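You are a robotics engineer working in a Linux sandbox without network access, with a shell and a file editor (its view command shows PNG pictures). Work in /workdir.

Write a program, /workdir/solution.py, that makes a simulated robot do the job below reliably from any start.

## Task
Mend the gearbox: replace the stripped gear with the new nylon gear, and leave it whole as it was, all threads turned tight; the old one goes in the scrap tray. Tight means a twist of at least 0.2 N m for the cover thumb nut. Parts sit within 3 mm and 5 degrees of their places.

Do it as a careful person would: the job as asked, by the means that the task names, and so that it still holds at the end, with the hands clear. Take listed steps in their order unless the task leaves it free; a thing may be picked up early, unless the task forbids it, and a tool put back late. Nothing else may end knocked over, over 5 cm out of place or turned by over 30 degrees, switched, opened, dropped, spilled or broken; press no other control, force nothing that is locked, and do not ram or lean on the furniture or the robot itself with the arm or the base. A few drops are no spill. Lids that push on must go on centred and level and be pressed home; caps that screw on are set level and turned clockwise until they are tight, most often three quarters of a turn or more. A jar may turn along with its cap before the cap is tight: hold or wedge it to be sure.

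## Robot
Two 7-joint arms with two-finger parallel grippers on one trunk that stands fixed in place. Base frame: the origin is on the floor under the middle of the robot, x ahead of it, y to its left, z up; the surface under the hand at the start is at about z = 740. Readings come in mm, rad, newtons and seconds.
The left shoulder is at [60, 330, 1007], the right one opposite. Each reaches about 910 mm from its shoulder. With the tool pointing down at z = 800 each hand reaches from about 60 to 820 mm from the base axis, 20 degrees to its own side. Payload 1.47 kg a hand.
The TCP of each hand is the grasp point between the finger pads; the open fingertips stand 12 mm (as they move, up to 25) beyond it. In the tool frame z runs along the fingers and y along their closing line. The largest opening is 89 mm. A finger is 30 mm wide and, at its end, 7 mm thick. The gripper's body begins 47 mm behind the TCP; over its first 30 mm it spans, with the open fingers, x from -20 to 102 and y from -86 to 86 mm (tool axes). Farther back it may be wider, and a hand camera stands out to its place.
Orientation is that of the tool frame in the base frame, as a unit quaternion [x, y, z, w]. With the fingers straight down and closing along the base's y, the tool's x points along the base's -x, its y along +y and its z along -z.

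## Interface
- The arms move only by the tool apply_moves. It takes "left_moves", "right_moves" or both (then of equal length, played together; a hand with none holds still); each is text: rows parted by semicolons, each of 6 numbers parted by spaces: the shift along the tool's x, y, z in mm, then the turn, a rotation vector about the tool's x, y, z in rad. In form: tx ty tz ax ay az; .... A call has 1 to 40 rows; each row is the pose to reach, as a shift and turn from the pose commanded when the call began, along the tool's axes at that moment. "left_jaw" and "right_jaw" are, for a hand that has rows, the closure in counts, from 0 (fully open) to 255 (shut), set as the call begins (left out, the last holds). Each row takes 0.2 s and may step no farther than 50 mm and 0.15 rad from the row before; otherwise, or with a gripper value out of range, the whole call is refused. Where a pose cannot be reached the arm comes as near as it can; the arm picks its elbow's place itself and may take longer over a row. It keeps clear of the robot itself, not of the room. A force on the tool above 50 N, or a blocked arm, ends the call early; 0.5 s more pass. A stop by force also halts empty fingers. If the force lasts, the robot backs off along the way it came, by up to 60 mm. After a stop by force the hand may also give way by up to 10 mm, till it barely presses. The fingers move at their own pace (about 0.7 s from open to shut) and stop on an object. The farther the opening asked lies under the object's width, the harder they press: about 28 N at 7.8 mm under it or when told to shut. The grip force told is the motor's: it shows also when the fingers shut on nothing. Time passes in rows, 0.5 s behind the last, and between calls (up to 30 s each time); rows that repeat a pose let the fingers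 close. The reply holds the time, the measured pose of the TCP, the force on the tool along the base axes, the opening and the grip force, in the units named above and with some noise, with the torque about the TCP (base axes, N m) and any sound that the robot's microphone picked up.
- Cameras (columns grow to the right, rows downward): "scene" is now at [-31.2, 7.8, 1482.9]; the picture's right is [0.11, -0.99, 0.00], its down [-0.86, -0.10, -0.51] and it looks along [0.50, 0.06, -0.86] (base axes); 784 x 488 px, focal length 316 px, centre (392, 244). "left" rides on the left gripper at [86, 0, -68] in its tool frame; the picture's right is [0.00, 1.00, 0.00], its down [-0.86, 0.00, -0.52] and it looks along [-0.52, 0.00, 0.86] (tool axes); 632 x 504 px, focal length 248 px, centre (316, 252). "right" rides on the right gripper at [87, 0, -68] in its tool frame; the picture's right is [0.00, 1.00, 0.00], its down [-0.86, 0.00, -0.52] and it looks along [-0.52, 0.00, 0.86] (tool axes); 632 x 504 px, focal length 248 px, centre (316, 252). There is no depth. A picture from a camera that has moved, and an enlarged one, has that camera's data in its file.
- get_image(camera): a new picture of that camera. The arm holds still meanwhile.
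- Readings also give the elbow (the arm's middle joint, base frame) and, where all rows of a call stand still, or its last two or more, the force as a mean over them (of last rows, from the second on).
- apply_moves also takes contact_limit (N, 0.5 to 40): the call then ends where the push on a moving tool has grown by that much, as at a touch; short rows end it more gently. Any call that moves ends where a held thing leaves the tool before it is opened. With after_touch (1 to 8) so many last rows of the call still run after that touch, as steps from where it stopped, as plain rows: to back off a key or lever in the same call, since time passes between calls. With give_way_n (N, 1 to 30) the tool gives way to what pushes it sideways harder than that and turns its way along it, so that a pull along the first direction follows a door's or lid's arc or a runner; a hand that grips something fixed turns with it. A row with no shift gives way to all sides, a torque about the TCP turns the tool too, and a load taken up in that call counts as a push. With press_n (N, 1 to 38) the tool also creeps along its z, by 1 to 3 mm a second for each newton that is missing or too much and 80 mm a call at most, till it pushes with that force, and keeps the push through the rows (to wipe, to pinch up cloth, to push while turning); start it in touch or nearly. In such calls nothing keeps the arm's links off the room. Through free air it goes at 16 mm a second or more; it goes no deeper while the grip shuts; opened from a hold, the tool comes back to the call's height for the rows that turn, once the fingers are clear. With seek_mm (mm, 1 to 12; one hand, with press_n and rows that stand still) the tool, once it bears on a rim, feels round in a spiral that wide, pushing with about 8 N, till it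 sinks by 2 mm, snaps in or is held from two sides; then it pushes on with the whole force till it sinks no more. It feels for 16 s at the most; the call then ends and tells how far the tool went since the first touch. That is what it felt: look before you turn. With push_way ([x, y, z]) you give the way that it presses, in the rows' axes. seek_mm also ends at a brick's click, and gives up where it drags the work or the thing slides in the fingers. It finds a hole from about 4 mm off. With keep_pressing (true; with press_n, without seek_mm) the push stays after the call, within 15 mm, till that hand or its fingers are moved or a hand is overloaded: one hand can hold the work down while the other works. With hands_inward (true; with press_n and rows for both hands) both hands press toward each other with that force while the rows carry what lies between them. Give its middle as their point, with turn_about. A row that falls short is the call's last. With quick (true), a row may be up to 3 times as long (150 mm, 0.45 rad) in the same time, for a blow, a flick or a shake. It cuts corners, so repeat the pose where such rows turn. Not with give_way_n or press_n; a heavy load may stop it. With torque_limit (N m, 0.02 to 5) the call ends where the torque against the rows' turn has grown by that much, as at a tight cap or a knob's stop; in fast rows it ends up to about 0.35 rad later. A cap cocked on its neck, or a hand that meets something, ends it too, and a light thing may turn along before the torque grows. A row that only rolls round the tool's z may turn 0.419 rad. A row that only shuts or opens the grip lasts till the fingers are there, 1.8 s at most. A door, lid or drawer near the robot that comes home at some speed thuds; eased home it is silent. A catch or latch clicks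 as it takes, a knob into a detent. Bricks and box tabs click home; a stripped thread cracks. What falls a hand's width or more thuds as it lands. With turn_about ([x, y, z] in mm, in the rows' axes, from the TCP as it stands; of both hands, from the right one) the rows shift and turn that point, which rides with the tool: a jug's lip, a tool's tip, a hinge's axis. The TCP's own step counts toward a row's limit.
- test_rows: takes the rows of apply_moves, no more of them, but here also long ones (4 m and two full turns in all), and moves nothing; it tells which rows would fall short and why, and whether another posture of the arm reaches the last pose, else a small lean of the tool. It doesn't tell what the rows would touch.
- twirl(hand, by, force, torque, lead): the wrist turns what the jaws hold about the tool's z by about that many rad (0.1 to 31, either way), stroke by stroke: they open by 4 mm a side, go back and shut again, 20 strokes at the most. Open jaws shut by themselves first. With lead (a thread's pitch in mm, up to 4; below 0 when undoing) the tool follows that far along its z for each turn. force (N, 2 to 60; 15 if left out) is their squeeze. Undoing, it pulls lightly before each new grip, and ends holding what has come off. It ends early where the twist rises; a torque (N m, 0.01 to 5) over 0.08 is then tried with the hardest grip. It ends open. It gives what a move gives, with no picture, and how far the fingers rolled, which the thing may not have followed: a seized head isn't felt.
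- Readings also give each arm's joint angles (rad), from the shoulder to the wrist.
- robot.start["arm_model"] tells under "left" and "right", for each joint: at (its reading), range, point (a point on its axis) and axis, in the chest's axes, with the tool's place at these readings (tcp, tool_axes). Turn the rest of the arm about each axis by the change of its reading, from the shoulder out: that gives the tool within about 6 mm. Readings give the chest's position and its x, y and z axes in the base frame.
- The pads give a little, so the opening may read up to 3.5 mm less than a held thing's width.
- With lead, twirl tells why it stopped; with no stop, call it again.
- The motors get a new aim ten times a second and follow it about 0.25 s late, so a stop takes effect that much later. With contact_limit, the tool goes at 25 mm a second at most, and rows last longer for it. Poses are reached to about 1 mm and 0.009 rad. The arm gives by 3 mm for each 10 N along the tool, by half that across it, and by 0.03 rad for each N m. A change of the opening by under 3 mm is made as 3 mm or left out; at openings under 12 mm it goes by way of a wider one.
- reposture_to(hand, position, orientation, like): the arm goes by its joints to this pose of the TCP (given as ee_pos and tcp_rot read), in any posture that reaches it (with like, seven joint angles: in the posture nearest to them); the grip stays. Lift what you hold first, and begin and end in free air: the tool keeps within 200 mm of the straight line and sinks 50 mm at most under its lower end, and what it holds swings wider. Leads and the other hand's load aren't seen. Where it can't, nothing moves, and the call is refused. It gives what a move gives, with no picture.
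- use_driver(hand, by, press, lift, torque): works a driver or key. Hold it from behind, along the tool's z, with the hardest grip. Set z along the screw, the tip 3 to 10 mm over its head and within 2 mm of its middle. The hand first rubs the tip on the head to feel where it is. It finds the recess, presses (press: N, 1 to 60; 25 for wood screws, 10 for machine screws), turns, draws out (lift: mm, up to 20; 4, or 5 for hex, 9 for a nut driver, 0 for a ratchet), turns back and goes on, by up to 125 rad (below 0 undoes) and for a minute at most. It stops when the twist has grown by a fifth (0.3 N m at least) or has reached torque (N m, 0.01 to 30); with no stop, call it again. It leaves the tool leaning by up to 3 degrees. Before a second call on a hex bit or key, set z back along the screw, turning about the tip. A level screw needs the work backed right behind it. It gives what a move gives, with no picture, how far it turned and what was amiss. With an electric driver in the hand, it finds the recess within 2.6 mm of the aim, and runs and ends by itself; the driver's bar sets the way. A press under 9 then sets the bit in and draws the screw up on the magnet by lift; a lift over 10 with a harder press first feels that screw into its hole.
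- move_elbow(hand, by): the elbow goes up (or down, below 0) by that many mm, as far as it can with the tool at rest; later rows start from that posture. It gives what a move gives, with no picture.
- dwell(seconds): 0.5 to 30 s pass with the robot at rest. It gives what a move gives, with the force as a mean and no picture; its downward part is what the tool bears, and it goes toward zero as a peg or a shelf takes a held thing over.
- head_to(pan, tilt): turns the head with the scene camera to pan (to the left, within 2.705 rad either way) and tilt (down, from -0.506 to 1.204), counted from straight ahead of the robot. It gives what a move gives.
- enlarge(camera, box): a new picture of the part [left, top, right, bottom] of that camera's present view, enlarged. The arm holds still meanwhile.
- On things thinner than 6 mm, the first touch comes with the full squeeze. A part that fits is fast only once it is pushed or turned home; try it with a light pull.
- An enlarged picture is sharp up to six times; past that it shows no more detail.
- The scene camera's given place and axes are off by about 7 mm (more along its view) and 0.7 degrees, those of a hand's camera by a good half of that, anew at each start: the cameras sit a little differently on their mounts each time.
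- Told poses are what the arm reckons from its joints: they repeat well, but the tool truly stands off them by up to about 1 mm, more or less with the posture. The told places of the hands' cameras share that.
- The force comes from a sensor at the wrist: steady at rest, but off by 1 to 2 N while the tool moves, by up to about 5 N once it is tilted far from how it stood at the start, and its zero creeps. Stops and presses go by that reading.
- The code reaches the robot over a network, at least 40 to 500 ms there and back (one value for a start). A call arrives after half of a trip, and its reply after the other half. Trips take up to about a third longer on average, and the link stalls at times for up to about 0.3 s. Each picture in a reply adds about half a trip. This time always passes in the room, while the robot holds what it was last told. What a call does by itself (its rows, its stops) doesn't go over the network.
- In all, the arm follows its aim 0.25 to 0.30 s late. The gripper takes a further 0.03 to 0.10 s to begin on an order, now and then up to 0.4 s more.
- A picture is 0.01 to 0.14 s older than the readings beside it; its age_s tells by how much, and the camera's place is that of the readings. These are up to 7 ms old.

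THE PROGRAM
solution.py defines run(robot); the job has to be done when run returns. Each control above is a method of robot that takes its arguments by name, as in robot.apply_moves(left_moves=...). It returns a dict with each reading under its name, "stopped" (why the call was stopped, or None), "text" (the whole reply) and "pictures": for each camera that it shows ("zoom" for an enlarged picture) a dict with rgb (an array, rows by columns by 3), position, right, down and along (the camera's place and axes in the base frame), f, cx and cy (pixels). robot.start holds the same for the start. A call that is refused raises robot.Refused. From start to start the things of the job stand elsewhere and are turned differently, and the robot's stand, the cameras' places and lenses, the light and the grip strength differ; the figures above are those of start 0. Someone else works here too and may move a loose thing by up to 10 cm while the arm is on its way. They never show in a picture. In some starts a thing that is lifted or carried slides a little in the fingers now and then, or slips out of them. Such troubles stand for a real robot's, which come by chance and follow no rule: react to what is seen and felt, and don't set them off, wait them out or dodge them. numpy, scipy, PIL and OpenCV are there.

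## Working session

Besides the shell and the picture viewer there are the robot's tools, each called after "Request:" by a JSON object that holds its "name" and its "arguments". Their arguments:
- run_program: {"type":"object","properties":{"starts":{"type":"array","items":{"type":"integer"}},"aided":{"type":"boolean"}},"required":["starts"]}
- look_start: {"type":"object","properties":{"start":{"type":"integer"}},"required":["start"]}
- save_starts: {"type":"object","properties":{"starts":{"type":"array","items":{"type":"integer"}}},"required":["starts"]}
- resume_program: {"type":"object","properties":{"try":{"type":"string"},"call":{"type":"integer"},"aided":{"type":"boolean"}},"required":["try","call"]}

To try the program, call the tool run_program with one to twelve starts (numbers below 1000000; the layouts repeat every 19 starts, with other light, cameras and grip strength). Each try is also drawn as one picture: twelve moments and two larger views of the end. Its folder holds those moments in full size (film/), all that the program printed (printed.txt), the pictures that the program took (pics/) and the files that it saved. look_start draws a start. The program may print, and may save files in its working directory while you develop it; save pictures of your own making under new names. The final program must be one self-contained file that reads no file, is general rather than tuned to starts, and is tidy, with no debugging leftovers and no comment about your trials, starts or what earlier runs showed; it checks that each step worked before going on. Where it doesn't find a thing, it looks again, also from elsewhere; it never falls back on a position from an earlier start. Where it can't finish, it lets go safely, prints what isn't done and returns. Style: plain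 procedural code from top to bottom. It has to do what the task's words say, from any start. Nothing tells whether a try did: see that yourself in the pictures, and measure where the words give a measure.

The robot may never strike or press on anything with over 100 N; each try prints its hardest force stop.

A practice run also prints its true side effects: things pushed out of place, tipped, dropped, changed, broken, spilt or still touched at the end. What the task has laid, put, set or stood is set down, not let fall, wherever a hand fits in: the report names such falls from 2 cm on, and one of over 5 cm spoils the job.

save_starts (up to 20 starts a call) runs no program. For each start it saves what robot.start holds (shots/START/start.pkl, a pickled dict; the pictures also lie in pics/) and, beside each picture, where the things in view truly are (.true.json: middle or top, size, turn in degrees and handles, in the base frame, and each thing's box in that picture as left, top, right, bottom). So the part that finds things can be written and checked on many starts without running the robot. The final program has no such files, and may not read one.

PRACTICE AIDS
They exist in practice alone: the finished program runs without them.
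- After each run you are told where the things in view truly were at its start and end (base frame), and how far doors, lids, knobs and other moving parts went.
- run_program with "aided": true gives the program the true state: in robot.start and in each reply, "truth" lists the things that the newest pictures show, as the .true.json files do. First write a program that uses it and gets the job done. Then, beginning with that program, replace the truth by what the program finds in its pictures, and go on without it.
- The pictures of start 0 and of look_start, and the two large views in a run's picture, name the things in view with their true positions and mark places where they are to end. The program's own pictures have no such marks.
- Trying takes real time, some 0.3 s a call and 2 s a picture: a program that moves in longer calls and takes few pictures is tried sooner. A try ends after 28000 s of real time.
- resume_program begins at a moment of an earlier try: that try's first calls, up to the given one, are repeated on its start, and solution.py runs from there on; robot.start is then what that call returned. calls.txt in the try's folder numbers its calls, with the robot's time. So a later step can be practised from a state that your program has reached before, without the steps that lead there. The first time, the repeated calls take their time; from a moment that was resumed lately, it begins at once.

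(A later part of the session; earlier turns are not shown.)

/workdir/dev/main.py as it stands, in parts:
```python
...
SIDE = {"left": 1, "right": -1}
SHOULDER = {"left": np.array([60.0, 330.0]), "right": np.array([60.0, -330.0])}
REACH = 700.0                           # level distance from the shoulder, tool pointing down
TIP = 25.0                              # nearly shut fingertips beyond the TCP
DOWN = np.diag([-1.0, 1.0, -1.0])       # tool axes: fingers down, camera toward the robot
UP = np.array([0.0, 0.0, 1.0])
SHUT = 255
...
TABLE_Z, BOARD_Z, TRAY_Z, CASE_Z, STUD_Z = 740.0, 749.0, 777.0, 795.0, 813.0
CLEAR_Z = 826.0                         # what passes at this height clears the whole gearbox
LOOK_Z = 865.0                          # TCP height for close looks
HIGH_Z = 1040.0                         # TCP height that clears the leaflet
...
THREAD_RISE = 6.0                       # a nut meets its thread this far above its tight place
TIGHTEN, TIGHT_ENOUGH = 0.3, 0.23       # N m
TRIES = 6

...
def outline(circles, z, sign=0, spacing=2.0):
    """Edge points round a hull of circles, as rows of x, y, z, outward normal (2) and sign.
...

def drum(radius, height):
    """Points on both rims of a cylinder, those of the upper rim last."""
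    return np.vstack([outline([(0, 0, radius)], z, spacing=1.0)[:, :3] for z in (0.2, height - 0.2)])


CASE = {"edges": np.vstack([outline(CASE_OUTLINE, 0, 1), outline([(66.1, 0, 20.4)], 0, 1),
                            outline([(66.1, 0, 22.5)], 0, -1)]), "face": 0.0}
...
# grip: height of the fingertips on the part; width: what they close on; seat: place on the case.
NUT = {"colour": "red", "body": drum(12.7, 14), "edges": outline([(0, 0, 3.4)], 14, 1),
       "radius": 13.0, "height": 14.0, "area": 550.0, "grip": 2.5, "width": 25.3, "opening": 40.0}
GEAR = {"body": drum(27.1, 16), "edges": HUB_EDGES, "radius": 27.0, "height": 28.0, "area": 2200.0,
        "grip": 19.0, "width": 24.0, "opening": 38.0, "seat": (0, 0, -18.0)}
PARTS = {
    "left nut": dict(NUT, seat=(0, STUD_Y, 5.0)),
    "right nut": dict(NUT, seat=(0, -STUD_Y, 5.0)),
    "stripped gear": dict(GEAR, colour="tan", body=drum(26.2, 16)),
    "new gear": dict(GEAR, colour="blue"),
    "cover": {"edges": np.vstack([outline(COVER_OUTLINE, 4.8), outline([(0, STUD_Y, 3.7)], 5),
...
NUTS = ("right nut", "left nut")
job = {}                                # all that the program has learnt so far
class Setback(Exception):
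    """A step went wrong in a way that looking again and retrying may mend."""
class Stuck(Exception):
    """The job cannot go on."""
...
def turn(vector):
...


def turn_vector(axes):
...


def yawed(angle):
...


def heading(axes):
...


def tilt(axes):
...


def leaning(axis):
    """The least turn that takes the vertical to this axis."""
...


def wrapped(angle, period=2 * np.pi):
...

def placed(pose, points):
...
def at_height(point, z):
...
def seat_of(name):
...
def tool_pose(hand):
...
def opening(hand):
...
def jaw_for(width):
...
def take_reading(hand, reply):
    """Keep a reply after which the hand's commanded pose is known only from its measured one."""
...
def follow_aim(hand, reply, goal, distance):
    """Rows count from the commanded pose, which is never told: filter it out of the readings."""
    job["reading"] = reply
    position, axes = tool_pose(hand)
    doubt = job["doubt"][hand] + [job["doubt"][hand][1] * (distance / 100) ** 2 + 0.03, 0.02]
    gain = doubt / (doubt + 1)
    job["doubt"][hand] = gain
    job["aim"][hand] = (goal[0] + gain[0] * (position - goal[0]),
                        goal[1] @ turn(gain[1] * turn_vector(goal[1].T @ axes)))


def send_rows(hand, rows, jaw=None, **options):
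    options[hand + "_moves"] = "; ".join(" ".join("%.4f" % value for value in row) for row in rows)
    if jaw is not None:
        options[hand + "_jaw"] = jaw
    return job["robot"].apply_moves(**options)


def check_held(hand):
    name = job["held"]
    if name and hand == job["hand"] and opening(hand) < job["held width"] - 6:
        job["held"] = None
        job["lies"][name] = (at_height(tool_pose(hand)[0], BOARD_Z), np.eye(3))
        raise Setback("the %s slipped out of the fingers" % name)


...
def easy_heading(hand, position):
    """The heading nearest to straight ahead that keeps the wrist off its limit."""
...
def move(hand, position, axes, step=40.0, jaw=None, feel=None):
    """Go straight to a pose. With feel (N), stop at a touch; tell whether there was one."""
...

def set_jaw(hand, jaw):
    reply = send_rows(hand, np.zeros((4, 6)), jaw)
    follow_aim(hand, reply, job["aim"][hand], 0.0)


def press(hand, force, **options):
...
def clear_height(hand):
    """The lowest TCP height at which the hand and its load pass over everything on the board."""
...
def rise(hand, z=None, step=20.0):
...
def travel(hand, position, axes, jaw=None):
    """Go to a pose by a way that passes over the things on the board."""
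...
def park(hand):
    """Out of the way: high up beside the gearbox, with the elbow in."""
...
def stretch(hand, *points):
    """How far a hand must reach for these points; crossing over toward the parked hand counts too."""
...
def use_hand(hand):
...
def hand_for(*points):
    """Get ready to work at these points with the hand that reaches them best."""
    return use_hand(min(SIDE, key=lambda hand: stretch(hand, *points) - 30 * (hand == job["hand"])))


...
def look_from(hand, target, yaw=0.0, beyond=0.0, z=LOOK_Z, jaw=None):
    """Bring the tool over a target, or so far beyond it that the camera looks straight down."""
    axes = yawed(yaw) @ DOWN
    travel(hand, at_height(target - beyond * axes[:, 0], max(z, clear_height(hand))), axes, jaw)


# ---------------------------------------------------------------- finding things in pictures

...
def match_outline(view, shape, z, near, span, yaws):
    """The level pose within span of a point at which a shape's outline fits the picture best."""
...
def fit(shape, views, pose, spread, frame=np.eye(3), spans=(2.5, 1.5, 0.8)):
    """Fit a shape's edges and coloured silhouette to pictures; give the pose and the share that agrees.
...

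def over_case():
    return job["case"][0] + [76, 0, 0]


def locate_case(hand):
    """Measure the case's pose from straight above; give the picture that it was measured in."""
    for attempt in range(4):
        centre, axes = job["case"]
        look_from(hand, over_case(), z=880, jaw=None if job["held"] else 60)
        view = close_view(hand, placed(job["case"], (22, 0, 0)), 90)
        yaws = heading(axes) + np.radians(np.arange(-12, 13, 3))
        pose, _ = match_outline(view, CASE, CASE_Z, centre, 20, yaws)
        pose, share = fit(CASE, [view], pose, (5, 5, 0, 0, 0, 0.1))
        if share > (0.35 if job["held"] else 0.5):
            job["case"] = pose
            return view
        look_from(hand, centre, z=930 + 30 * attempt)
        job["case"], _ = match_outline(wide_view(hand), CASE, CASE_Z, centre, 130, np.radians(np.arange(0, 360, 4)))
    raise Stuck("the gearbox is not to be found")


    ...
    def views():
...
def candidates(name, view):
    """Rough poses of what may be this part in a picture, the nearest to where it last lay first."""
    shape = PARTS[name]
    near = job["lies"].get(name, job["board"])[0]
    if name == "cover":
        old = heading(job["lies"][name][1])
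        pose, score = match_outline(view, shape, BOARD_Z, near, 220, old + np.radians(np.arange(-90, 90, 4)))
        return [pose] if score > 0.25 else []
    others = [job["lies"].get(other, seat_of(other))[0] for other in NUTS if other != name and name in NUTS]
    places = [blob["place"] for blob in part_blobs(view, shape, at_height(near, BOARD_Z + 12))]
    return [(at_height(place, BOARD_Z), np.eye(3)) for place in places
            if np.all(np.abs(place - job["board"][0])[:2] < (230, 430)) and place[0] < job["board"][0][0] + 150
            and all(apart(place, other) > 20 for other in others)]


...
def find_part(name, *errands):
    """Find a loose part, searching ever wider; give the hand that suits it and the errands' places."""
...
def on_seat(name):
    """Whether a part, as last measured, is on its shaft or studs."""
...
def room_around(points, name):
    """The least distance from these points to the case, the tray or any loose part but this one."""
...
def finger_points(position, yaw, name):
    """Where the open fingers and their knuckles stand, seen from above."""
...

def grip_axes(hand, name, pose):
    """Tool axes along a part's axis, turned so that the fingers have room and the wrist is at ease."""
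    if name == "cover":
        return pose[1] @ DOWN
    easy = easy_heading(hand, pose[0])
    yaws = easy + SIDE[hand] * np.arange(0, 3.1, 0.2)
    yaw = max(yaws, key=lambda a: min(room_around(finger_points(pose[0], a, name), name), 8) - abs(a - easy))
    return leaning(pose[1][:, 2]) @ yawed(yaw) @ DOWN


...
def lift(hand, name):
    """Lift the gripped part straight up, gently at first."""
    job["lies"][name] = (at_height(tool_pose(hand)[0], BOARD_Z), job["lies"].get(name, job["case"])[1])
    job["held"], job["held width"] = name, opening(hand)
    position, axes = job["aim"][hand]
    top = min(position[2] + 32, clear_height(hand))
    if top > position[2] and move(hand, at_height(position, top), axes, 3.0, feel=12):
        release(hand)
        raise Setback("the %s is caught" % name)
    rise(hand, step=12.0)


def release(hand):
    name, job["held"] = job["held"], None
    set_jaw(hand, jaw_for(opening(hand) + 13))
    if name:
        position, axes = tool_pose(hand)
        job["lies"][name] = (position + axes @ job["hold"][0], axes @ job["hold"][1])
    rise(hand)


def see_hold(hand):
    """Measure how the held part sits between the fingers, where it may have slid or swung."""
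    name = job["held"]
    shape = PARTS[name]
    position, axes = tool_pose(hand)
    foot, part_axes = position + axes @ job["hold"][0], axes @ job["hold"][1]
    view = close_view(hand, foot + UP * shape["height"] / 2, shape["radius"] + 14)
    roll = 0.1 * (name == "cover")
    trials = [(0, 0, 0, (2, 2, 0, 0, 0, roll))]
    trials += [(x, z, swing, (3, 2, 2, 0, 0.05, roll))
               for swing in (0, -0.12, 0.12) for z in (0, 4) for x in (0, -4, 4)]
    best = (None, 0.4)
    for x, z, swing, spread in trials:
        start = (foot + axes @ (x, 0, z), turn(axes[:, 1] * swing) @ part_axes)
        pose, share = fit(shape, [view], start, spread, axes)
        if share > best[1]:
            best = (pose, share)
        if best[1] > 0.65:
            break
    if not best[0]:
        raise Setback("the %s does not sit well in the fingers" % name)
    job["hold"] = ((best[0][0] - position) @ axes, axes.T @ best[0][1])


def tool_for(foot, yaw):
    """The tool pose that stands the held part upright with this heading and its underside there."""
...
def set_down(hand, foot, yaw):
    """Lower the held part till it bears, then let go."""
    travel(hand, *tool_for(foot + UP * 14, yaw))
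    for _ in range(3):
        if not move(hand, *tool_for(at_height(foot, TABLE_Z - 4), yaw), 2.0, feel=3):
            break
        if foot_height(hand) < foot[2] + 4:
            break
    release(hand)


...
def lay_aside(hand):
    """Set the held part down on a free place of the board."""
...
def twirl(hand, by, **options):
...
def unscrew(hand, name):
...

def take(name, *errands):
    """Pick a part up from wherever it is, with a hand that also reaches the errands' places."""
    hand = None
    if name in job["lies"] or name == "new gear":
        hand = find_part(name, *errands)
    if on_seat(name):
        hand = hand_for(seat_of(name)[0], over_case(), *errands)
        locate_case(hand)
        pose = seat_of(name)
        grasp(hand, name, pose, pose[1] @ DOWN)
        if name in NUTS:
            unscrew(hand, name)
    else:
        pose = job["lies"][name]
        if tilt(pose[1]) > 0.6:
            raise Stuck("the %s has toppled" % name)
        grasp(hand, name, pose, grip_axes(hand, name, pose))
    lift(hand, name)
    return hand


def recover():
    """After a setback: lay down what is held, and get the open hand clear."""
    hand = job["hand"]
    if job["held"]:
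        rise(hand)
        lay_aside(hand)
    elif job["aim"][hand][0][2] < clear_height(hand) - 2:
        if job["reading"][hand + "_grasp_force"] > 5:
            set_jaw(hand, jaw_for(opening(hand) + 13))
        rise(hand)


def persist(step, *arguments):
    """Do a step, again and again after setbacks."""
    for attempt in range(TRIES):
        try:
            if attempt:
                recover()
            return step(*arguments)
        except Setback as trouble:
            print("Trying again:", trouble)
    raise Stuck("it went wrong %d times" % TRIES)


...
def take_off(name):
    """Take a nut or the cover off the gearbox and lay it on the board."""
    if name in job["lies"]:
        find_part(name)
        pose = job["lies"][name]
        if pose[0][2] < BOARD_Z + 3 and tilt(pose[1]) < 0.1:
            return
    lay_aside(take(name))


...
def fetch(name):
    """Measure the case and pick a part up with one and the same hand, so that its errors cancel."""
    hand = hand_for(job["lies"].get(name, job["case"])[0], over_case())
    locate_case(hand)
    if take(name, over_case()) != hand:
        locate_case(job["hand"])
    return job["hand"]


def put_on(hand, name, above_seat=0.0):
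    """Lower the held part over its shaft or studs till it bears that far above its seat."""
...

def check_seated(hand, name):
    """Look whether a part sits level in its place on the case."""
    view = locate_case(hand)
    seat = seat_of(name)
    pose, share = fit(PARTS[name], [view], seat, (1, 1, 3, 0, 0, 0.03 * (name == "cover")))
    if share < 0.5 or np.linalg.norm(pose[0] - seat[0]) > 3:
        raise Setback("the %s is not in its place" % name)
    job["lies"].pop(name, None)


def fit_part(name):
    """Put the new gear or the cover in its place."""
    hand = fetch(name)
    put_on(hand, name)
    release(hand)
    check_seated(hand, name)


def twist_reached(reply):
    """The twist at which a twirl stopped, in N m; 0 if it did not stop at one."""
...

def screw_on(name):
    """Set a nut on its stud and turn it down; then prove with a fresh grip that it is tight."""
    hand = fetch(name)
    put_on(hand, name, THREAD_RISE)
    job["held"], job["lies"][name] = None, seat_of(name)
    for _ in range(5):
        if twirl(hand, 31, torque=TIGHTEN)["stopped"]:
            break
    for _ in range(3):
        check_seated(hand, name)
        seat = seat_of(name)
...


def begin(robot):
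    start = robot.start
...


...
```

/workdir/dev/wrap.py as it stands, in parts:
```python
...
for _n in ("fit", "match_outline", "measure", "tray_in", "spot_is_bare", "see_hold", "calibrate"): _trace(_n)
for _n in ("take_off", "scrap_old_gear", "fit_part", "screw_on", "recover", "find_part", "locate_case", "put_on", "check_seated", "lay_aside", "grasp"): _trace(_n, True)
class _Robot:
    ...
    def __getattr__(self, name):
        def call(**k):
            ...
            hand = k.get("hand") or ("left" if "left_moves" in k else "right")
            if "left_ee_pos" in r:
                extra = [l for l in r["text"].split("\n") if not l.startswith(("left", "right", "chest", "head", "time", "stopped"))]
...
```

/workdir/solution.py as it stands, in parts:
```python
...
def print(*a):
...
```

View /workdir/pics/m.png

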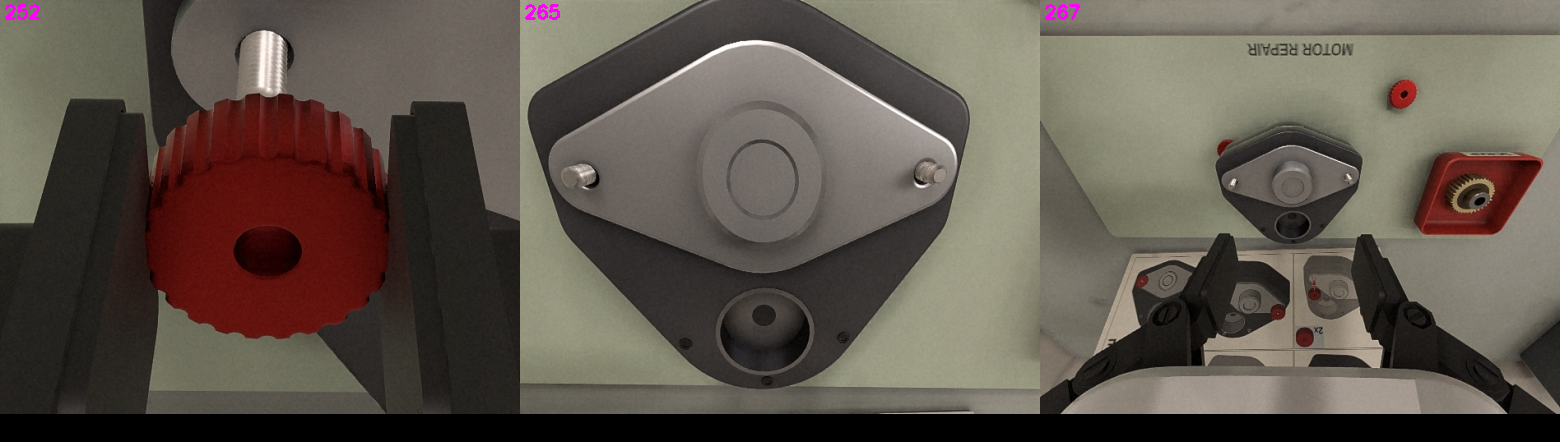

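```bash
cd /workdir && for s in 2 14; do echo "--- $s"; grep -A400 "== screw_on" runs/014_start$s/log.txt | grep "twirl\|795\. \]\|PRINT\|HOLD\|seek" | grep -v match_ | sed "s/np.float64//; s/el \[[-0-9, ]*\]//; s/, 'lead.*}//; s/F \[[-0-9., ]*\]//; s/ *fit -> ((//; s/tilt 0.0)//" | cut -c1-150 | uniq | head -42; done
```

```text
--- 2
[465.4  91.1 795. ] yaw 0.1 , 0.99)
    HOLD [ 0.4   0.15 27.59] [0. 0. 0.]
#171 twirl l t672 [464.8, 32.7, 831.4] h-20  w 38.4 g 0.0  {'by': 31  ['fingers rolled: 16.057', 'strokes: 6']
#172 twirl l t733 [464.0, 32.8, 829.4] h-50  w 38.4 g 0.1  {'by': 31  ['fingers rolled: 16.232', 'strokes: 6']
#173 twirl l t804 [463.9, 32.7, 829.5] h108  w 38.4 g 0.1  {'by': 31 the twist at the wrist rose to the torque asked for ['fingers rolled: 9.477', 'st
[465.   91.4 795. ] yaw -0.3 , 0.96)
#181 twirl l t847 [463.7, 33.4, 829.6] h16  w 38.4 g 0.0  {'by': 6  ['fingers rolled: 6.004', 'strokes: 3']
[465.1  91.3 795. ] yaw -0.5 , 0.96)
#189 twirl l t889 [464.5, 33.4, 829.4] h16  w 38.4 g 0.1  {'by': 6  ['fingers rolled: 6.004', 'strokes: 3']
[465.4  91.3 795. ] yaw -0.8 , 0.96)
#197 twirl l t929 [463.8, 33.2, 828.7] h16  w 38.4 g 0.0  {'by': 6  ['fingers rolled: 6.004', 'strokes: 3']
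PRINT Trying again: the right nut does not get tight
[465.1  91.4 795. ] yaw -1.0 , 0.97)
[465.   91.3 795. ] yaw -1.0 , 0.97)
#207 twirl l t984 [463.3, 33.0, 827.7] h111  w 38.1 g 0.2  {'by': -31 it turns too hard, or the strokes slip, at about 0.28 N m ['fingers rolled: -5.8
#208 twirl l t1056 [463.2, 33.6, 829.6] h-59  w 38.4 g 0.1  {'by': -31  ['fingers rolled: -15.9', 'strokes: 7']
#209 twirl l t1130 [463.4, 33.1, 833.3] h-59  w 38.4 g 0.1  {'by': -31  ['fingers rolled: -15.708', 'strokes: 6']
#210 twirl l t1175 [463.4, 33.3, 841.2] h-59  w 25.2 g 27.0  {'by': -31 it has come off its thread and is still held ['fingers rolled: -9.425', 'strok
    HOLD [ 3.3e+00 -1.0e-02  2.7e+01] [-0. -0. -0.]
#218 apply l t1196 [464.1, 33.3, 834.8] h0  w 25.5 g 27.6  {'press_n': 8, 'seek_mm': 4} stopped in row 5 (left hand): it sank and bears again, or is h
#220 apply l t1204 [462.6, 33.7, 834.3] h-0  w 25.5 g 27.9  {'press_n': 8, 'seek_mm': 4} stopped in row 5 (left hand): it sank and bears again, or is 
#222 twirl l t1266 [462.5, 33.2, 833.8] h-51  w 38.4 g 0.0  {'by': 31  ['fingers rolled: 16.581', 'strokes: 6']
#223 twirl l t1326 [462.3, 33.8, 832.8] h-51  w 38.4 g 0.0  {'by': 31  ['fingers rolled: 15.708', 'strokes: 6']
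#224 twirl l t1364 [462.2, 33.7, 832.5] h-42  w 38.4 g 0.0  {'by': 31 it turns too hard, or the strokes slip, at about 0.26 N m ['fingers rolled: 5.58
[464.1  91.2 795. ] yaw -1.6 , 0.97)
#232 twirl l t1405 [461.1, 32.9, 829.4] h16  w 38.4 g 0.0  {'by': 6  ['fingers rolled: 6.004', 'strokes: 3']
[464.4  91.3 795. ] yaw -1.8 , 0.96)
#240 twirl l t1445 [461.8, 33.1, 829.5] h15  w 38.4 g 0.0  {'by': 6  ['fingers rolled: 6.004', 'strokes: 3']
[464.4  91.2 795. ] yaw -2.0 , 0.96)
#248 twirl l t1497 [461.4, 34.3, 827.9] h75  w 38.4 g 0.1  {'by': 6  ['fingers rolled: 6.004', 'strokes: 5']
PRINT Trying again: the right nut does not get tight
[464.3  91.4 795. ] yaw -2.2 , 0.96)
[464.4  91.4 795. ] yaw -2.2 , 0.96)
#258 twirl l t1574 [461.1, 33.7, 829.3] h111  w 38.4 g 0.0  {'by': -31 it turns too hard, or the strokes slip, at about 0.29 N m ['fingers rolled: -9.
#259 twirl l t1648 [461.5, 31.8, 832.4] h-59  w 38.4 g 0.0  {'by': -31  ['fingers rolled: -15.9', 'strokes: 7']
#260 twirl l t1721 [460.7, 33.2, 835.7] h-59  w 38.4 g 0.1  {'by': -31  ['fingers rolled: -15.708', 'strokes: 6']
#261 twirl l t1766 [460.8, 33.2, 842.2] h-59  w 25.2 g 28.1  {'by': -31 it has come off its thread and is still held ['fingers rolled: -9.425', 'strok
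    HOLD [2.26e+00 1.00e-02 2.79e+01] [0. 0. 0.]
#269 apply l t1786 [460.2, 33.2, 836.1] h-0  w 25.2 g 28.0  {'press_n': 8, 'seek_mm': 4} stopped in row 5 (left hand): it sank and bears again, or is 
#271 apply l t1793 [457.7, 33.5, 835.6] h-1  w 25.2 g 27.9  {'press_n': 8, 'seek_mm': 4} stopped in row 5 (left hand): it sank and bears again, or is 
PRINT Trying again: the right nut does not go home
[462.9  91.4 795. ] yaw -3.4 , 1.00)
--- 14
[ 463.5 -111.9  795. ] yaw 1.1 , 1.00)
    HOLD [-0.42 -0.47 27.58] [0. 0. 0.]
#164 twirl r t722 [465.0, -168.9, 830.1] h50  w 38.4 g 0.0  {'by': 31  ['fingers rolled: 21.118', 'strokes: 7']
#165 twirl r t783 [464.6, -168.7, 828.3] h49  w 38.4 g 0.0  {'by': 31  ['fingers rolled: 15.708', 'strokes: 6']
#166 twirl r t847 [464.3, -168.9, 828.4] h-173  w 38.4 g 0.0  {'by': 31 the twist at the wrist rose to the torque asked for ['fingers rolled: 6.318', 
[ 463.1 -112.3  795. ] yaw 0.7 , 0.96)
#175 twirl r t884 [464.1, -169.3, 827.6] h-163  w 38.4 g 0.0  {'by': 6  ['fingers rolled: 6.004', 'strokes: 3']
[ 462.9 -112.5  795. ] yaw 0.6 , 0.97)
#184 twirl r t920 [464.4, -169.3, 828.4] h-163  w 38.4 g 0.1  {'by': 6  ['fingers rolled: 6.004', 'strokes: 3']
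[ 463.  -112.8  795. ] yaw 0.6 , 0.97)
#193 twirl r t959 [464.4, -169.2, 828.4] h-163  w 38.4 g 0.0  {'by': 6  ['fingers rolled: 6.004', 'strokes: 3']
PRINT Trying again: the right nut does not get tight
[ 462.9 -113.   795. ] yaw 0.5 , 0.97)
[ 462.9 -112.9  795. ] yaw 0.5 , 0.97)
#204 twirl r t1026 [463.9, -170.2, 828.7] h-162  w 38.4 g 0.1  {'by': -31 it turns too hard, or the strokes slip, at about 0.35 N m ['fingers rolled: 
#205 twirl r t1070 [464.3, -170.5, 829.0] h159  w 38.4 g 0.0  {'by': -31 it turns too hard, or the strokes slip, at about 0.32 N m ['fingers rolled: -
#206 twirl r t1143 [463.6, -170.8, 831.8] h-0  w 38.4 g 0.1  {'by': -31  ['fingers rolled: -16.074', 'strokes: 7']
#207 twirl r t1218 [464.3, -170.5, 833.6] h-1  w 38.4 g 0.1  {'by': -31  ['fingers rolled: -15.708', 'strokes: 6']
#208 twirl r t1262 [464.5, -170.7, 840.0] h-1  w 25.5 g 27.2  {'by': -31 it has come off its thread and is still held ['fingers rolled: -9.425', 'stro
    HOLD [ 1.71 -0.69 28.1 ] [0. 0. 0.]
#215 apply r t1274 [464.2, -170.9, 834.7] h-0  w 25.5 g 26.6  {'press_n': 8, 'seek_mm': 4} stopped in row 5 (right hand): it sank and bears again, or 
#217 twirl r t1340 [463.9, -171.5, 831.5] h50  w 38.4 g 0.0  {'by': 31  ['fingers rolled: 21.118', 'strokes: 7']
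#218 twirl r t1403 [464.3, -171.2, 829.8] h50  w 38.4 g 0.0  {'by': 31  ['fingers rolled: 15.708', 'strokes: 6']
#219 twirl r t1442 [464.0, -171.1, 830.3] h-168  w 38.4 g 0.2  {'by': 31 the twist at the wrist rose to the torque asked for ['fingers rolled: 3.194',
[ 462.3 -114.2  795. ] yaw 1.1 , 0.97)
#228 twirl r t1479 [464.1, -171.5, 828.2] h-162  w 38.4 g 0.0  {'by': 6  ['fingers rolled: 6.004', 'strokes: 3']
[ 462.5 -114.6  795. ] yaw 1.0 , 0.97)
#237 twirl r t1511 [464.1, -171.8, 829.1] h-34  w 38.4 g 0.0  {'by': 6 the twist at the wrist rose to the torque asked for ['fingers rolled: 1.239', '
[ 462.5 -114.7  795. ] yaw 0.9 , 0.97)
    HOLD [-0.06 -0.99 27.34] [0. 0. 0.]
#256 twirl r t1607 [462.8, -55.5, 831.2] h50  w 38.4 g 0.0  {'by': 31  ['fingers rolled: 21.118', 'strokes: 7']
#257 twirl r t1669 [462.9, -55.2, 828.1] h60  w 38.4 g 0.0  {'by': 31  ['fingers rolled: 15.533', 'strokes: 6']
#258 twirl r t1707 [463.1, -55.1, 828.4] h-180  w 38.4 g 0.2  {'by': 31 it turns too hard, or the strokes slip, at about 0.27 N m ['fingers rolled: 3.
[ 462.8 -114.3  795. ] yaw 0.9 , 0.94)
#267 twirl r t1744 [462.6, -55.4, 828.5] h62  w 38.4 g 0.0  {'by': 6  ['fingers rolled: 6.004', 'strokes: 3']
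[ 462.7 -114.2  795. ] yaw 0.8 , 0.94)
#276 twirl r t1783 [463.2, -55.2, 828.5] h-163  w 38.4 g 0.0  {'by': 6  ['fingers rolled: 6.004', 'strokes: 3']
[ 462.4 -114.6  795. ] yaw 0.9 , 0.94)
#285 twirl r t1819 [462.7, -55.5, 828.5] h-163  w 38.4 g 0.1  {'by': 6  ['fingers rolled: 6.004', 'strokes: 3']
PRINT Trying again: the left nut does not get tight
[ 462.  -114.8  795. ] yaw 1.0 , 0.94)
[ 462.1 -114.8  795. ] yaw 1.0 , 0.94)
```

```bash
cd /workdir && cat > dev/e20.py <<'EOF'
def run(robot):
    begin(robot)
    job["board"]=(np.array([415.,-60,749]),np.eye(3))
    for h in SIDE: park(h)
    hand="right"
    def test(position, axes, tag):
        s,sa=job["aim"][hand]
        row=np.r_[(position-s)@sa, turn_vector(sa.T@axes)]
        r=robot.test_rows(**{hand+"_moves":" ".join("%.4f"%v for v in row)})
        print(tag, {k:v for k,v in r.items() if k!="pictures"})
    # weigh
    travel(hand,np.array([415.,-60,851]),DOWN,jaw_for(56))
    move(hand,np.array([415.,-60,828]),DOWN,4,feel=5); set_jaw(hand,255)
    print(robot.dwell(seconds=1)["right_ft_force"])
    move(hand,np.array([415.,-60,833]),DOWN,1); print(robot.dwell(seconds=1)["right_ft_force"],opening(hand))
    move(hand,np.array([415.,-60,828]),DOWN,1,feel=20); set_jaw(hand,80)
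    # torque proof on a tight nut
    travel(hand,np.array([415.,-118,851]),DOWN,jaw_for(40))
    move(hand,np.array([415.,-118,828.5]),DOWN,4,feel=5); set_jaw(hand,255)
    for lim in (0.15,0.25,0.5):
        print("before",job["reading"]["right_ft_torque"], heading(tool_pose(hand)[1]))
        r=take_reading(hand,send_rows(hand,[(0,0,0,0,0,0.015*k) for k in range(1,25)],torque_limit=lim))
        print(lim,r["stopped"],r["right_ft_torque"],heading(tool_pose(hand)[1]), robot.dwell(seconds=1)["right_ft_torque"])
        set_jaw(hand,jaw_for(38)); set_jaw(hand,255)
    set_jaw(hand,jaw_for(38))
    travel(hand,np.array([290.,-210,865]),DOWN)
    print(job["reading"]["right_joint angles"],job["reading"]["right_elbow"])
    for lean in (0,0.15,0.3):
        test(np.array([272.,-210,790]), turn([0,-lean,0])@DOWN, lean)
    travel(hand,np.array([340.,60,900]),DOWN)
    test(np.array([340.,60,790]), turn([0,-1.1,0])@yawed(-2.9)@DOWN, "big")
    test(np.array([940.,60,790]), DOWN, "far")
EOF
python - <<'EOF'
s=open('/workdir/dev/main.py').read()
open('/workdir/solution.py','w').write(s+open('/workdir/dev/e20.py').read())
EOF
```

```text
(no output)
```

Request:
{"name": "run_program", "arguments": {"starts": [11], "aided": true}}

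```text
start 11: the program ran to its end; ended at 78 s after 40 calls; force stops 0; side effects: none; picture: runs/015_start11/film.png
truly, at the start (base frame, mm): new nylon gear middle [283.0, -210.0, 761.0], turned 102.0 degrees; gear cover middle [415.0, -60.0, 806.0], turned -90.0 degrees; cover thumb nut middle [415.0, -2.0, 807.0], turned -90.0 degrees; cover thumb nut middle [415.0, -118.0, 807.0], turned -90.0 degrees; mend scrap top [455.0, 160.0, 753.0], turned -90.0 degrees; scrap tray middle [455.0, 160.0, 763.0], turned -90.0 degrees; gearbox leaflet middle [688.0, -136.0, 873.0], turned -99.0 degrees; motor gear case middle [441.0, -60.0, 781.0], turned -90.0 degrees; repair kit board middle [415.0, -60.0, 744.0], turned -90.0 degrees
truly, at the end (base frame, mm): new nylon gear middle [283.0, -210.0, 761.0], turned 102.0 degrees; gear cover middle [414.0, -59.0, 806.0], turned -90.0 degrees; cover thumb nut middle [414.0, -1.0, 807.0], turned -90.0 degrees; cover thumb nut middle [413.0, -117.0, 807.0], turned -108.0 degrees; mend scrap top [455.0, 160.0, 753.0], turned -90.0 degrees; motor gear case middle [440.0, -59.0, 781.0], turned -90.0 degrees; repair kit board middle [415.0, -60.0, 744.0], turned -90.0 degrees; scrap tray middle [455.0, 160.0, 763.0], turned -90.0 degrees; gearbox leaflet middle [688.0, -136.0, 873.0], turned -99.0 degrees
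 [25.0, 25.0, 14.0], 'yaw': -90.0, 'tilt': 0, 'foot_top_z': [800.0, 814.0]}, {'name': 'cover thumb nut', 'centre': [413.0, -117.0, 807.0], 'size': [25.0, 25.0, 14.0], 'yaw': -108.0, 'tilt': 0, 'foot_top_z': [800.0, 814.0]}, {'name': 'mend scrap', 'top': [455.0, 160.0, 753.0], 'size': [104.0, 104.0], 'yaw': -90.0}, {'name': 'motor gear case', 'centre': [440.0, -59.0, 781.0], 'size': [148.0, 144.0, 64.0], 'yaw': -90.0, 'tilt': 0, 'foot_top_z': [749.0, 813.0]}, {'name': 'repair kit board', 'centre': [415.0, -60.0, 744.0], 'size': [600.0, 250.0, 9.0], 'yaw': -90.0, 'tilt': 0, 'foot_top_z': [740.0, 749.0]}, {'name': 'scrap tray', 'centre': [455.0, 160.0, 763.0], 'size': [110.0, 110.0, 28.0], 'yaw': -90.0, 'tilt': 0, 'foot_top_z': [749.0, 777.0]}, {'name': 'gearbox leaflet', 'centre': [688.0, -136.0, 873.0], 'size': [420.0, 193.0, 265.0], 'yaw': -99.0, 'tilt': 0, 'foot_top_z': [740.0, 1005.0]}]}
far {'stopped': None, 'text': 'right hand would fall short: row 1 (row 1: the arm is stretched; short by 278.0 mm and 0.0 rad; no clear posture reaches the last pose from here)', 'right hand would fall short': 'row 1 (row 1: the arm is stretched; short by 278.0 mm and 0.0 rad; no clear posture reaches the last pose from here)', 'truth': [{'name': 'new nylon gear', 'centre': [283.0, -210.0, 761.0], 'size': [53.0, 53.0, 28.0], 'yaw': 102.0, 'tilt': 18, 'foot_top_z': [738.0, 785.0]}, {'name': 'gear cover', 'centre': [414.0, -59.0, 806.0], 'size': [140.0, 70.0, 23.0], 'yaw': -90.0, 'tilt': 0, 'foot_top_z': [795.0, 818.0]}, {'name': 'cover thumb nut', 'centre': [414.0, -1.0, 807.0], 'size': [25.0, 25.0, 14.0], 'yaw': -90.0, 'tilt': 0, 'foot_top_z': [800.0, 814.0]}, {'name': 'cover thumb nut', 'centre': [413.0, -117.0, 807.0], 'size': [25.0, 25.0, 14.0], 'yaw': -108.0, 'tilt': 0, 'foot_top_z':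 [800.0, 814.0]}, {'name': 'mend scrap', 'top': [455.0, 160.0, 753.0], 'size': [104.0, 104.0], 'yaw': -90.0}, {'name': 'motor gear case', 'centre': [440.0, -59.0, 781.0], 'size': [148.0, 144.0, 64.0], 'yaw': -90.0, 'tilt': 0, 'foot_top_z': [749.0, 813.0]}, {'name': 'repair kit board', 'centre': [415.0, -60.0, 744.0], 'size': [600.0, 250.0, 9.0], 'yaw': -90.0, 'tilt': 0, 'foot_top_z': [740.0, 749.0]}, {'name': 'scrap tray', 'centre': [455.0, 160.0, 763.0], 'size': [110.0, 110.0, 28.0], 'yaw': -90.0, 'tilt': 0, 'foot_top_z': [749.0, 777.0]}, {'name': 'gearbox leaflet', 'centre': [688.0, -136.0, 873.0], 'size': [420.0, 193.0, 265.0], 'yaw': -99.0, 'tilt': 0, 'foot_top_z': [740.0, 1005.0]}]}
```

```bash
cd /workdir && sed "s/'truth'.*//" runs/015_start11/printed.txt | cut -c1-330
```

```text
[0.3, 0.8, 0.1]
[1.3, -1.0, -14.1] 40.0
before [0.0, -0.04, 0.02] 0.0019999973333397333
0.15 stopped in row 10 (right hand): the torque grew by the amount asked; the commanded pose is now the measured one [-0.08, 0.0, -0.12] -0.1300811565218912 [-0.04, -0.03, -0.04]
before [0.0, -0.01, 0.0] -0.12608954826781363
0.25 None [-0.05, 0.02, 0.14] -0.4807456625876602 [0.05, -0.08, 0.08]
before [-0.06, 0.01, 0.04] -0.482688189474464
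0.5 None [-0.05, 0.02, 0.13] -0.8405119369230106 [-0.03, 0.01, 0.04]
[-2.377, 0.644, 2.829, 2.897, -0.244, 0.878, -2.468] [-26.9, -435.8, 1270.8]
0 {'stopped': None, 'text': 'every row is in reach', 'every row is in reach': '', 
0.15 {'stopped': None, 'text': 'every row is in reach', 'every row is in reach': '', 
0.3 {'stopped': None, 'text': "right hand would fall short: row 1 (row 1: the arm would meet the robot's body; short by 12.0 mm and 0.052 rad; another posture of the arm reaches the last pose)", 'right hand would fall short': "row 1 (row 1: the arm would meet the robot's body; short by 12.0 mm and 0.052 rad; another posture of t
big {'stopped': None, 'text': "right hand would fall short: row 1 (row 1: the arm would meet the robot's body; short by 38.0 mm and 1.012 rad; another posture of the arm reaches the last pose)", 'right hand would fall short': "row 1 (row 1: the arm would meet the robot's body; short by 38.0 mm and 1.012 rad; another posture of t
far {'stopped': None, 'text': 'right hand would fall short: row 1 (row 1: the arm is stretched; short by 278.0 mm and 0.0 rad; no clear posture reaches the last pose from here)', 'right hand would fall short': 'row 1 (row 1: the arm is stretched; short by 278.0 mm and 0.0 rad; no clear posture reaches the last pose from here)', 
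```

```bash
cd /workdir/dev && cp main.py main_v2.py && python - <<'EOF'
s=open('main.py').read()
def rep(a,b,n=1):
    global s
    assert s.count(a)>=1, a
    assert n==0 or s.count(a)==n, (a, s.count(a))
    s=s.replace(a,b)
def block(start,end,new):
    global s
    a=s.index(start); b=s.index(end,a); s=s[:a]+new+s[b:]
block('def drum(','CASE = {','''def drum(radius, low, high):
    """Points on both rims of a cylinder, those of the upper rim last."""
    return np.vstack([outline([(0, 0, radius)], z, spacing=1.0)[:, :3] for z in (low + 0.2, high - 0.2)])


''')
rep('drum(12.7, 14)','drum(12.73, 4, 14)'); rep('drum(27.1, 16)','drum(27.1, 0, 16)'); rep('drum(26.2, 16)','drum(26.2, 0, 16)')
rep('TIGHTEN, TIGHT_ENOUGH = 0.3, 0.23 ','TIGHTEN, TIGHT_ENOUGH = 0.3, 0.22 ')
rep('TRIES = 6','TRIES = 8')
rep('LOOK_Z = 865.0 ','LOOSE_Z = 786.0                         # and at this height, any part that lies on the board\nLOOK_Z = 865.0 ')
rep('(0, 0, 0, (2, 2, 0, 0, 0, roll))','(0, 0, 0, (2, 2, 1, 0, 0, roll))')
rep('''    return use_hand(min(SIDE, key=lambda hand: stretch(hand, *points) - 30 * (hand == job["hand"])))
''','''    hand = job["hand"]
    if stretch(hand, *points) > min(REACH - 20, min(stretch(other, *points) for other in SIDE) + 30):
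        hand = min(SIDE, key=lambda other: stretch(other, *points))
    return use_hand(hand)
''')
rep('''    axes = yawed(yaw) @ DOWN
    travel(hand, at_height(target - beyond * axes[:, 0], max(z, clear_height(hand))), axes, jaw)
''','''    axes = yawed(yaw) @ DOWN
    out = (target - beyond * axes[:, 0])[:2] - SHOULDER[hand]
    place = SHOULDER[hand] + out * min(1.0, REACH / np.linalg.norm(out))
    travel(hand, at_height(place, max(z, clear_height(hand))), axes, jaw)
''')
rep('''def over_case():
    return job["case"][0] + [76, 0, 0]


''','')
rep('look_from(hand, over_case(), z=880,','look_from(hand, centre, beyond=76, z=880,')
rep('''def set_jaw(hand, jaw):''','''def in_reach(hand, position, axes):
    start, start_axes = job["aim"][hand]
    row = np.r_[(position - start) @ start_axes, turn_vector(start_axes.T @ axes)]
    return "fall short" not in job["robot"].test_rows(**rows_text(hand, [row]))["text"]


def set_jaw(hand, jaw):''')
block('def send_rows(','def check_held','''def rows_text(hand, rows):
    return {hand + "_moves": "; ".join(" ".join("%.4f" % value for value in row) for row in rows)}


def send_rows(hand, rows, jaw=None, **options):
    if jaw is not None:
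        options[hand + "_jaw"] = jaw
    return job["robot"].apply_moves(**rows_text(hand, rows), **options)


''')
rep('''    if name == "cover":
        yaws = heading(guess[1]) + np.radians(np.arange(-20, 21, 2.5))
        starts = [match_outline(views[1], shape, guess[0][2], guess[0], 25, yaws)[0]]
''','''    if name == "cover":
        yaws = heading(guess[1]) + np.radians(np.arange(-20, 21, 2.5))
        starts = [match_outline(views[1], shape, guess[0][2], guess[0], 25, yaws)[0], seat_of(name)]
''')
block('def grip_axes(','def release(','''def plan_grip(hand, name, pose):
    """The tool pose that grips a loose part, with room for the fingers and the wrist at ease."""
    easy = easy_heading(hand, pose[0])
    tipped = tilt(pose[1]) > 0.1
    if tipped:
        hinge = np.arctan2(pose[1][1, 2], pose[1][0, 2])
        yaws = [hinge, hinge + np.pi]
    elif name == "cover":
        yaws = heading(pose[1]) + np.arange(8) * np.pi / 4
    else:
        yaws = easy + np.arange(32) * np.pi / 16
    middle = placed(pose, (0, 0, PARTS[name]["grip"]))

    def merit(choice):
        yaw, offset = choice
        swing = wrapped(SIDE[hand] * (yaw - easy) + 0.3 - np.pi) + np.pi - 0.3
        askew = name == "cover" and abs(np.sin(yaw - heading(pose[1]))) > 0.1
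        room = room_around(finger_points(middle + yawed(yaw)[:, 0] * offset, yaw, name), name)
        return min(room, 5) - abs(swing) * (1 + 5 * (swing > 5.2)) / 2 - abs(offset) / 2 - 3 * askew

    yaw, offset = max([(yaw, offset) for yaw in yaws for offset in (0, -8, 8)], key=merit)
    look_from(hand, middle, yaw, z=clear_height(hand), jaw=jaw_for(PARTS[name]["opening"]))
    for share in (1.0, 0.5, 0.0):
        axes = turn(share * turn_vector(leaning(pose[1][:, 2]))) @ yawed(yaw) @ DOWN
        higher = 14 * np.tan((1 - share) * tilt(pose[1])) * (name not in NUTS)
        position = middle - offset * axes[:, 0] - (TIP + higher) * axes[:, 2]
        if not tipped or in_reach(hand, position, axes):
            break
    return position, axes


def seated_grip(name, pose):
    return placed(pose, (0, 0, PARTS[name]["grip"] + TIP)), yawed(heading(pose[1])) @ DOWN


def grasp(hand, name, pose, position, axes):
    """Close the fingers on a part at this pose, with the tool at that one."""
    shape = PARTS[name]
    back = max(shape["height"] - shape["grip"] + 8, LOOSE_Z + TIP - position[2])
    travel(hand, position - back * axes[:, 2], axes, jaw_for(shape["opening"]))
    if move(hand, position, axes, 4.0, feel=5) and np.linalg.norm(tool_pose(hand)[0] - position) > 2.5:
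        raise Setback("the fingers met something beside the %s" % name)
    set_jaw(hand, SHUT)
    if abs(opening(hand) - shape["width"]) > 3:
        raise Setback("the fingers did not close on the %s" % name)
    reached, reached_axes = tool_pose(hand)
    part_axes = pose[1] if name == "cover" else leaning(pose[1][:, 2]) @ yawed(heading(axes))
    job["hold"] = ((pose[0] - reached) @ reached_axes * (1, 0, 1), axes.T @ part_axes)


def comes_free(hand):
    """Lift what the fingers hold gently; let go of it if it is fast."""
    position, axes = job["aim"][hand]
    top = min(position[2] + 32, clear_height(hand))
    if top > position[2] + 1 and move(hand, at_height(position, top), axes, 3.0, feel=7):
        release(hand)
        return False
    rise(hand, step=12.0)
    return True


def lift(hand, name):
    position, axes = tool_pose(hand)
    job["lies"][name] = (position + axes @ job["hold"][0], axes @ job["hold"][1])
    job["held"], job["held width"] = name, opening(hand)
    if not comes_free(hand):
        raise Setback("the %s is caught" % name)


def held_straight(name):
    """Whether the held part sits in the middle of the fingers and in line with them."""
    foot, axes = job["hold"]
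    return abs(foot[0]) < 4 and tilt(DOWN @ axes) < 0.1 and abs(np.sin(heading(DOWN @ axes))) < 0.15


''')
rep('''        job["lies"][name] = (at_height(tool_pose(hand)[0], BOARD_Z), np.eye(3))
''','''        position, axes = tool_pose(hand)
        job["lies"][name] = (at_height(position, BOARD_Z), yawed(heading(axes @ job["hold"][1])))
''')
rep('''    travel(hand, *tool_for(foot + UP * 14, yaw))
    for _ in range(3):
        if not move(hand, *tool_for(at_height(foot, TABLE_Z - 4), yaw), 2.0, feel=3):
            break
''','''    travel(hand, *tool_for(at_height(foot, LOOSE_Z), yaw))
    for _ in range(3):
        if not move(hand, *tool_for(at_height(foot, TABLE_Z - 4), yaw), 2.5, feel=3):
            break
''')
block('def take(name','def persist(','''def pick_up(name, *errands):
    """Pick a part up from wherever it is, with a hand that also reaches the errands' places."""
    if name in job["lies"] or name == "new gear":
        hand = find_part(name, *errands)
    if on_seat(name):
        hand = hand_for(seat_of(name)[0], *errands)
        locate_case(hand)
        pose = seat_of(name)
        if name in job["lies"]:
            pose = (at_height(pose[0], job["lies"][name][0][2]), pose[1])
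        grasp(hand, name, pose, *seated_grip(name, pose))
        if name in NUTS:
            unscrew(hand, name)
    else:
        pose = job["lies"][name]
        if tilt(pose[1]) > 0.7:
            raise Stuck("the %s has toppled" % name)
        grasp(hand, name, pose, *plan_grip(hand, name, pose))
    lift(hand, name)
    return hand


def take(name, *errands):
    """Pick a part up, laying it down for a fresh grip till it sits straight in the fingers."""
    for _ in range(4):
        hand = pick_up(name, *errands)
        if held_straight(name):
            return hand
        lay_aside(hand)
    raise Setback("the %s cannot be gripped straight" % name)


def recover():
    """After a setback: lay down what is held, and get the open hand clear."""
    hand = job["hand"]
    if job["held"]:
        if comes_free(hand):
            lay_aside(hand)
    elif job["aim"][hand][0][2] < clear_height(hand) - 2:
        if job["reading"][hand + "_grasp_force"] > 5:
            set_jaw(hand, jaw_for(opening(hand) + 13))
        rise(hand)


''')
rep('    lay_aside(take(name))\n','    lay_aside(pick_up(name))\n')
rep('''    hand = hand_for(job["lies"].get(name, job["case"])[0], over_case())
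    locate_case(hand)
    if take(name, over_case()) != hand:
''','''    hand = hand_for(job["lies"].get(name, job["case"])[0], seat_of(name)[0])
    locate_case(hand)
    if take(name, seat_of(name)[0]) != hand:
''')
block('def check_seated(','def fit_part(','''def check_seated(hand, name, above_seat=0.0):
    """Look whether a part sits level in its place on the case."""
    view = locate_case(hand)
    foot, axes = seat_of(name)
    foot = foot + UP * above_seat
    pose, share = fit(PARTS[name], [view], (foot, axes), (0.5, 0.5, 3, 0, 0, 0.03 * (name == "cover")))
    if share < 0.5 or np.linalg.norm(pose[0] - foot) > 3:
        raise Setback("the %s is not in its place" % name)


''')
rep('''    release(hand)
    check_seated(hand, name)
''','''    release(hand)
    check_seated(hand, name)
    del job["lies"][name]
''')
block('def screw_on(name):','def begin(robot):','''def tighten(hand):
    """Turn a nut down till the twist shows that it is tight, and give it a last few strokes."""
    for _ in range(3):
        for _ in range(4):
            reply = twirl(hand, 31, torque=TIGHTEN)
            if reply["stopped"]:
                break
        if twist_reached(reply) >= TIGHT_ENOUGH:
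            twirl(hand, 4, torque=TIGHTEN)
            return True
        if "nothing" in (reply["stopped"] or ""):
            break
        if not reply["stopped"]:
            twirl(hand, -3)             # the twirl feels only a rising twist, so give it a fresh run-up
    return False


def screw_on(name):
    hand = fetch(name)
    put_on(hand, name, THREAD_RISE)
    release(hand)
    check_seated(hand, name, THREAD_RISE)
    foot, axes = seat_of(name)
    pose = (foot + UP * THREAD_RISE, axes)
    grasp(hand, name, pose, *seated_grip(name, (pose[0] - UP * 2, axes)))
    press(hand, 5)
    if not tighten(hand):
        raise Setback("the %s does not get tight" % name)
    check_seated(hand, name)
    del job["lies"][name]


''')
open('main.py','w').write(s)
EOF
grep -n "over_case\|grip_axes" main.py; python -m pyflakes main.py 2>/dev/null; sed -i 's/"lay_aside", "grasp")/"lay_aside", "grasp", "plan_grip")/; s/            if "left_ee_pos" in r:/            if name == "test_rows": _log("#%d" % self.n, "test", r["text"][:150])\n            elif "left_ee_pos" in r:/' wrap.py; cd ..; cat dev/main.py dev/wrap.py > solution.py; python -c "import solution"
```

```text
(no output)
```

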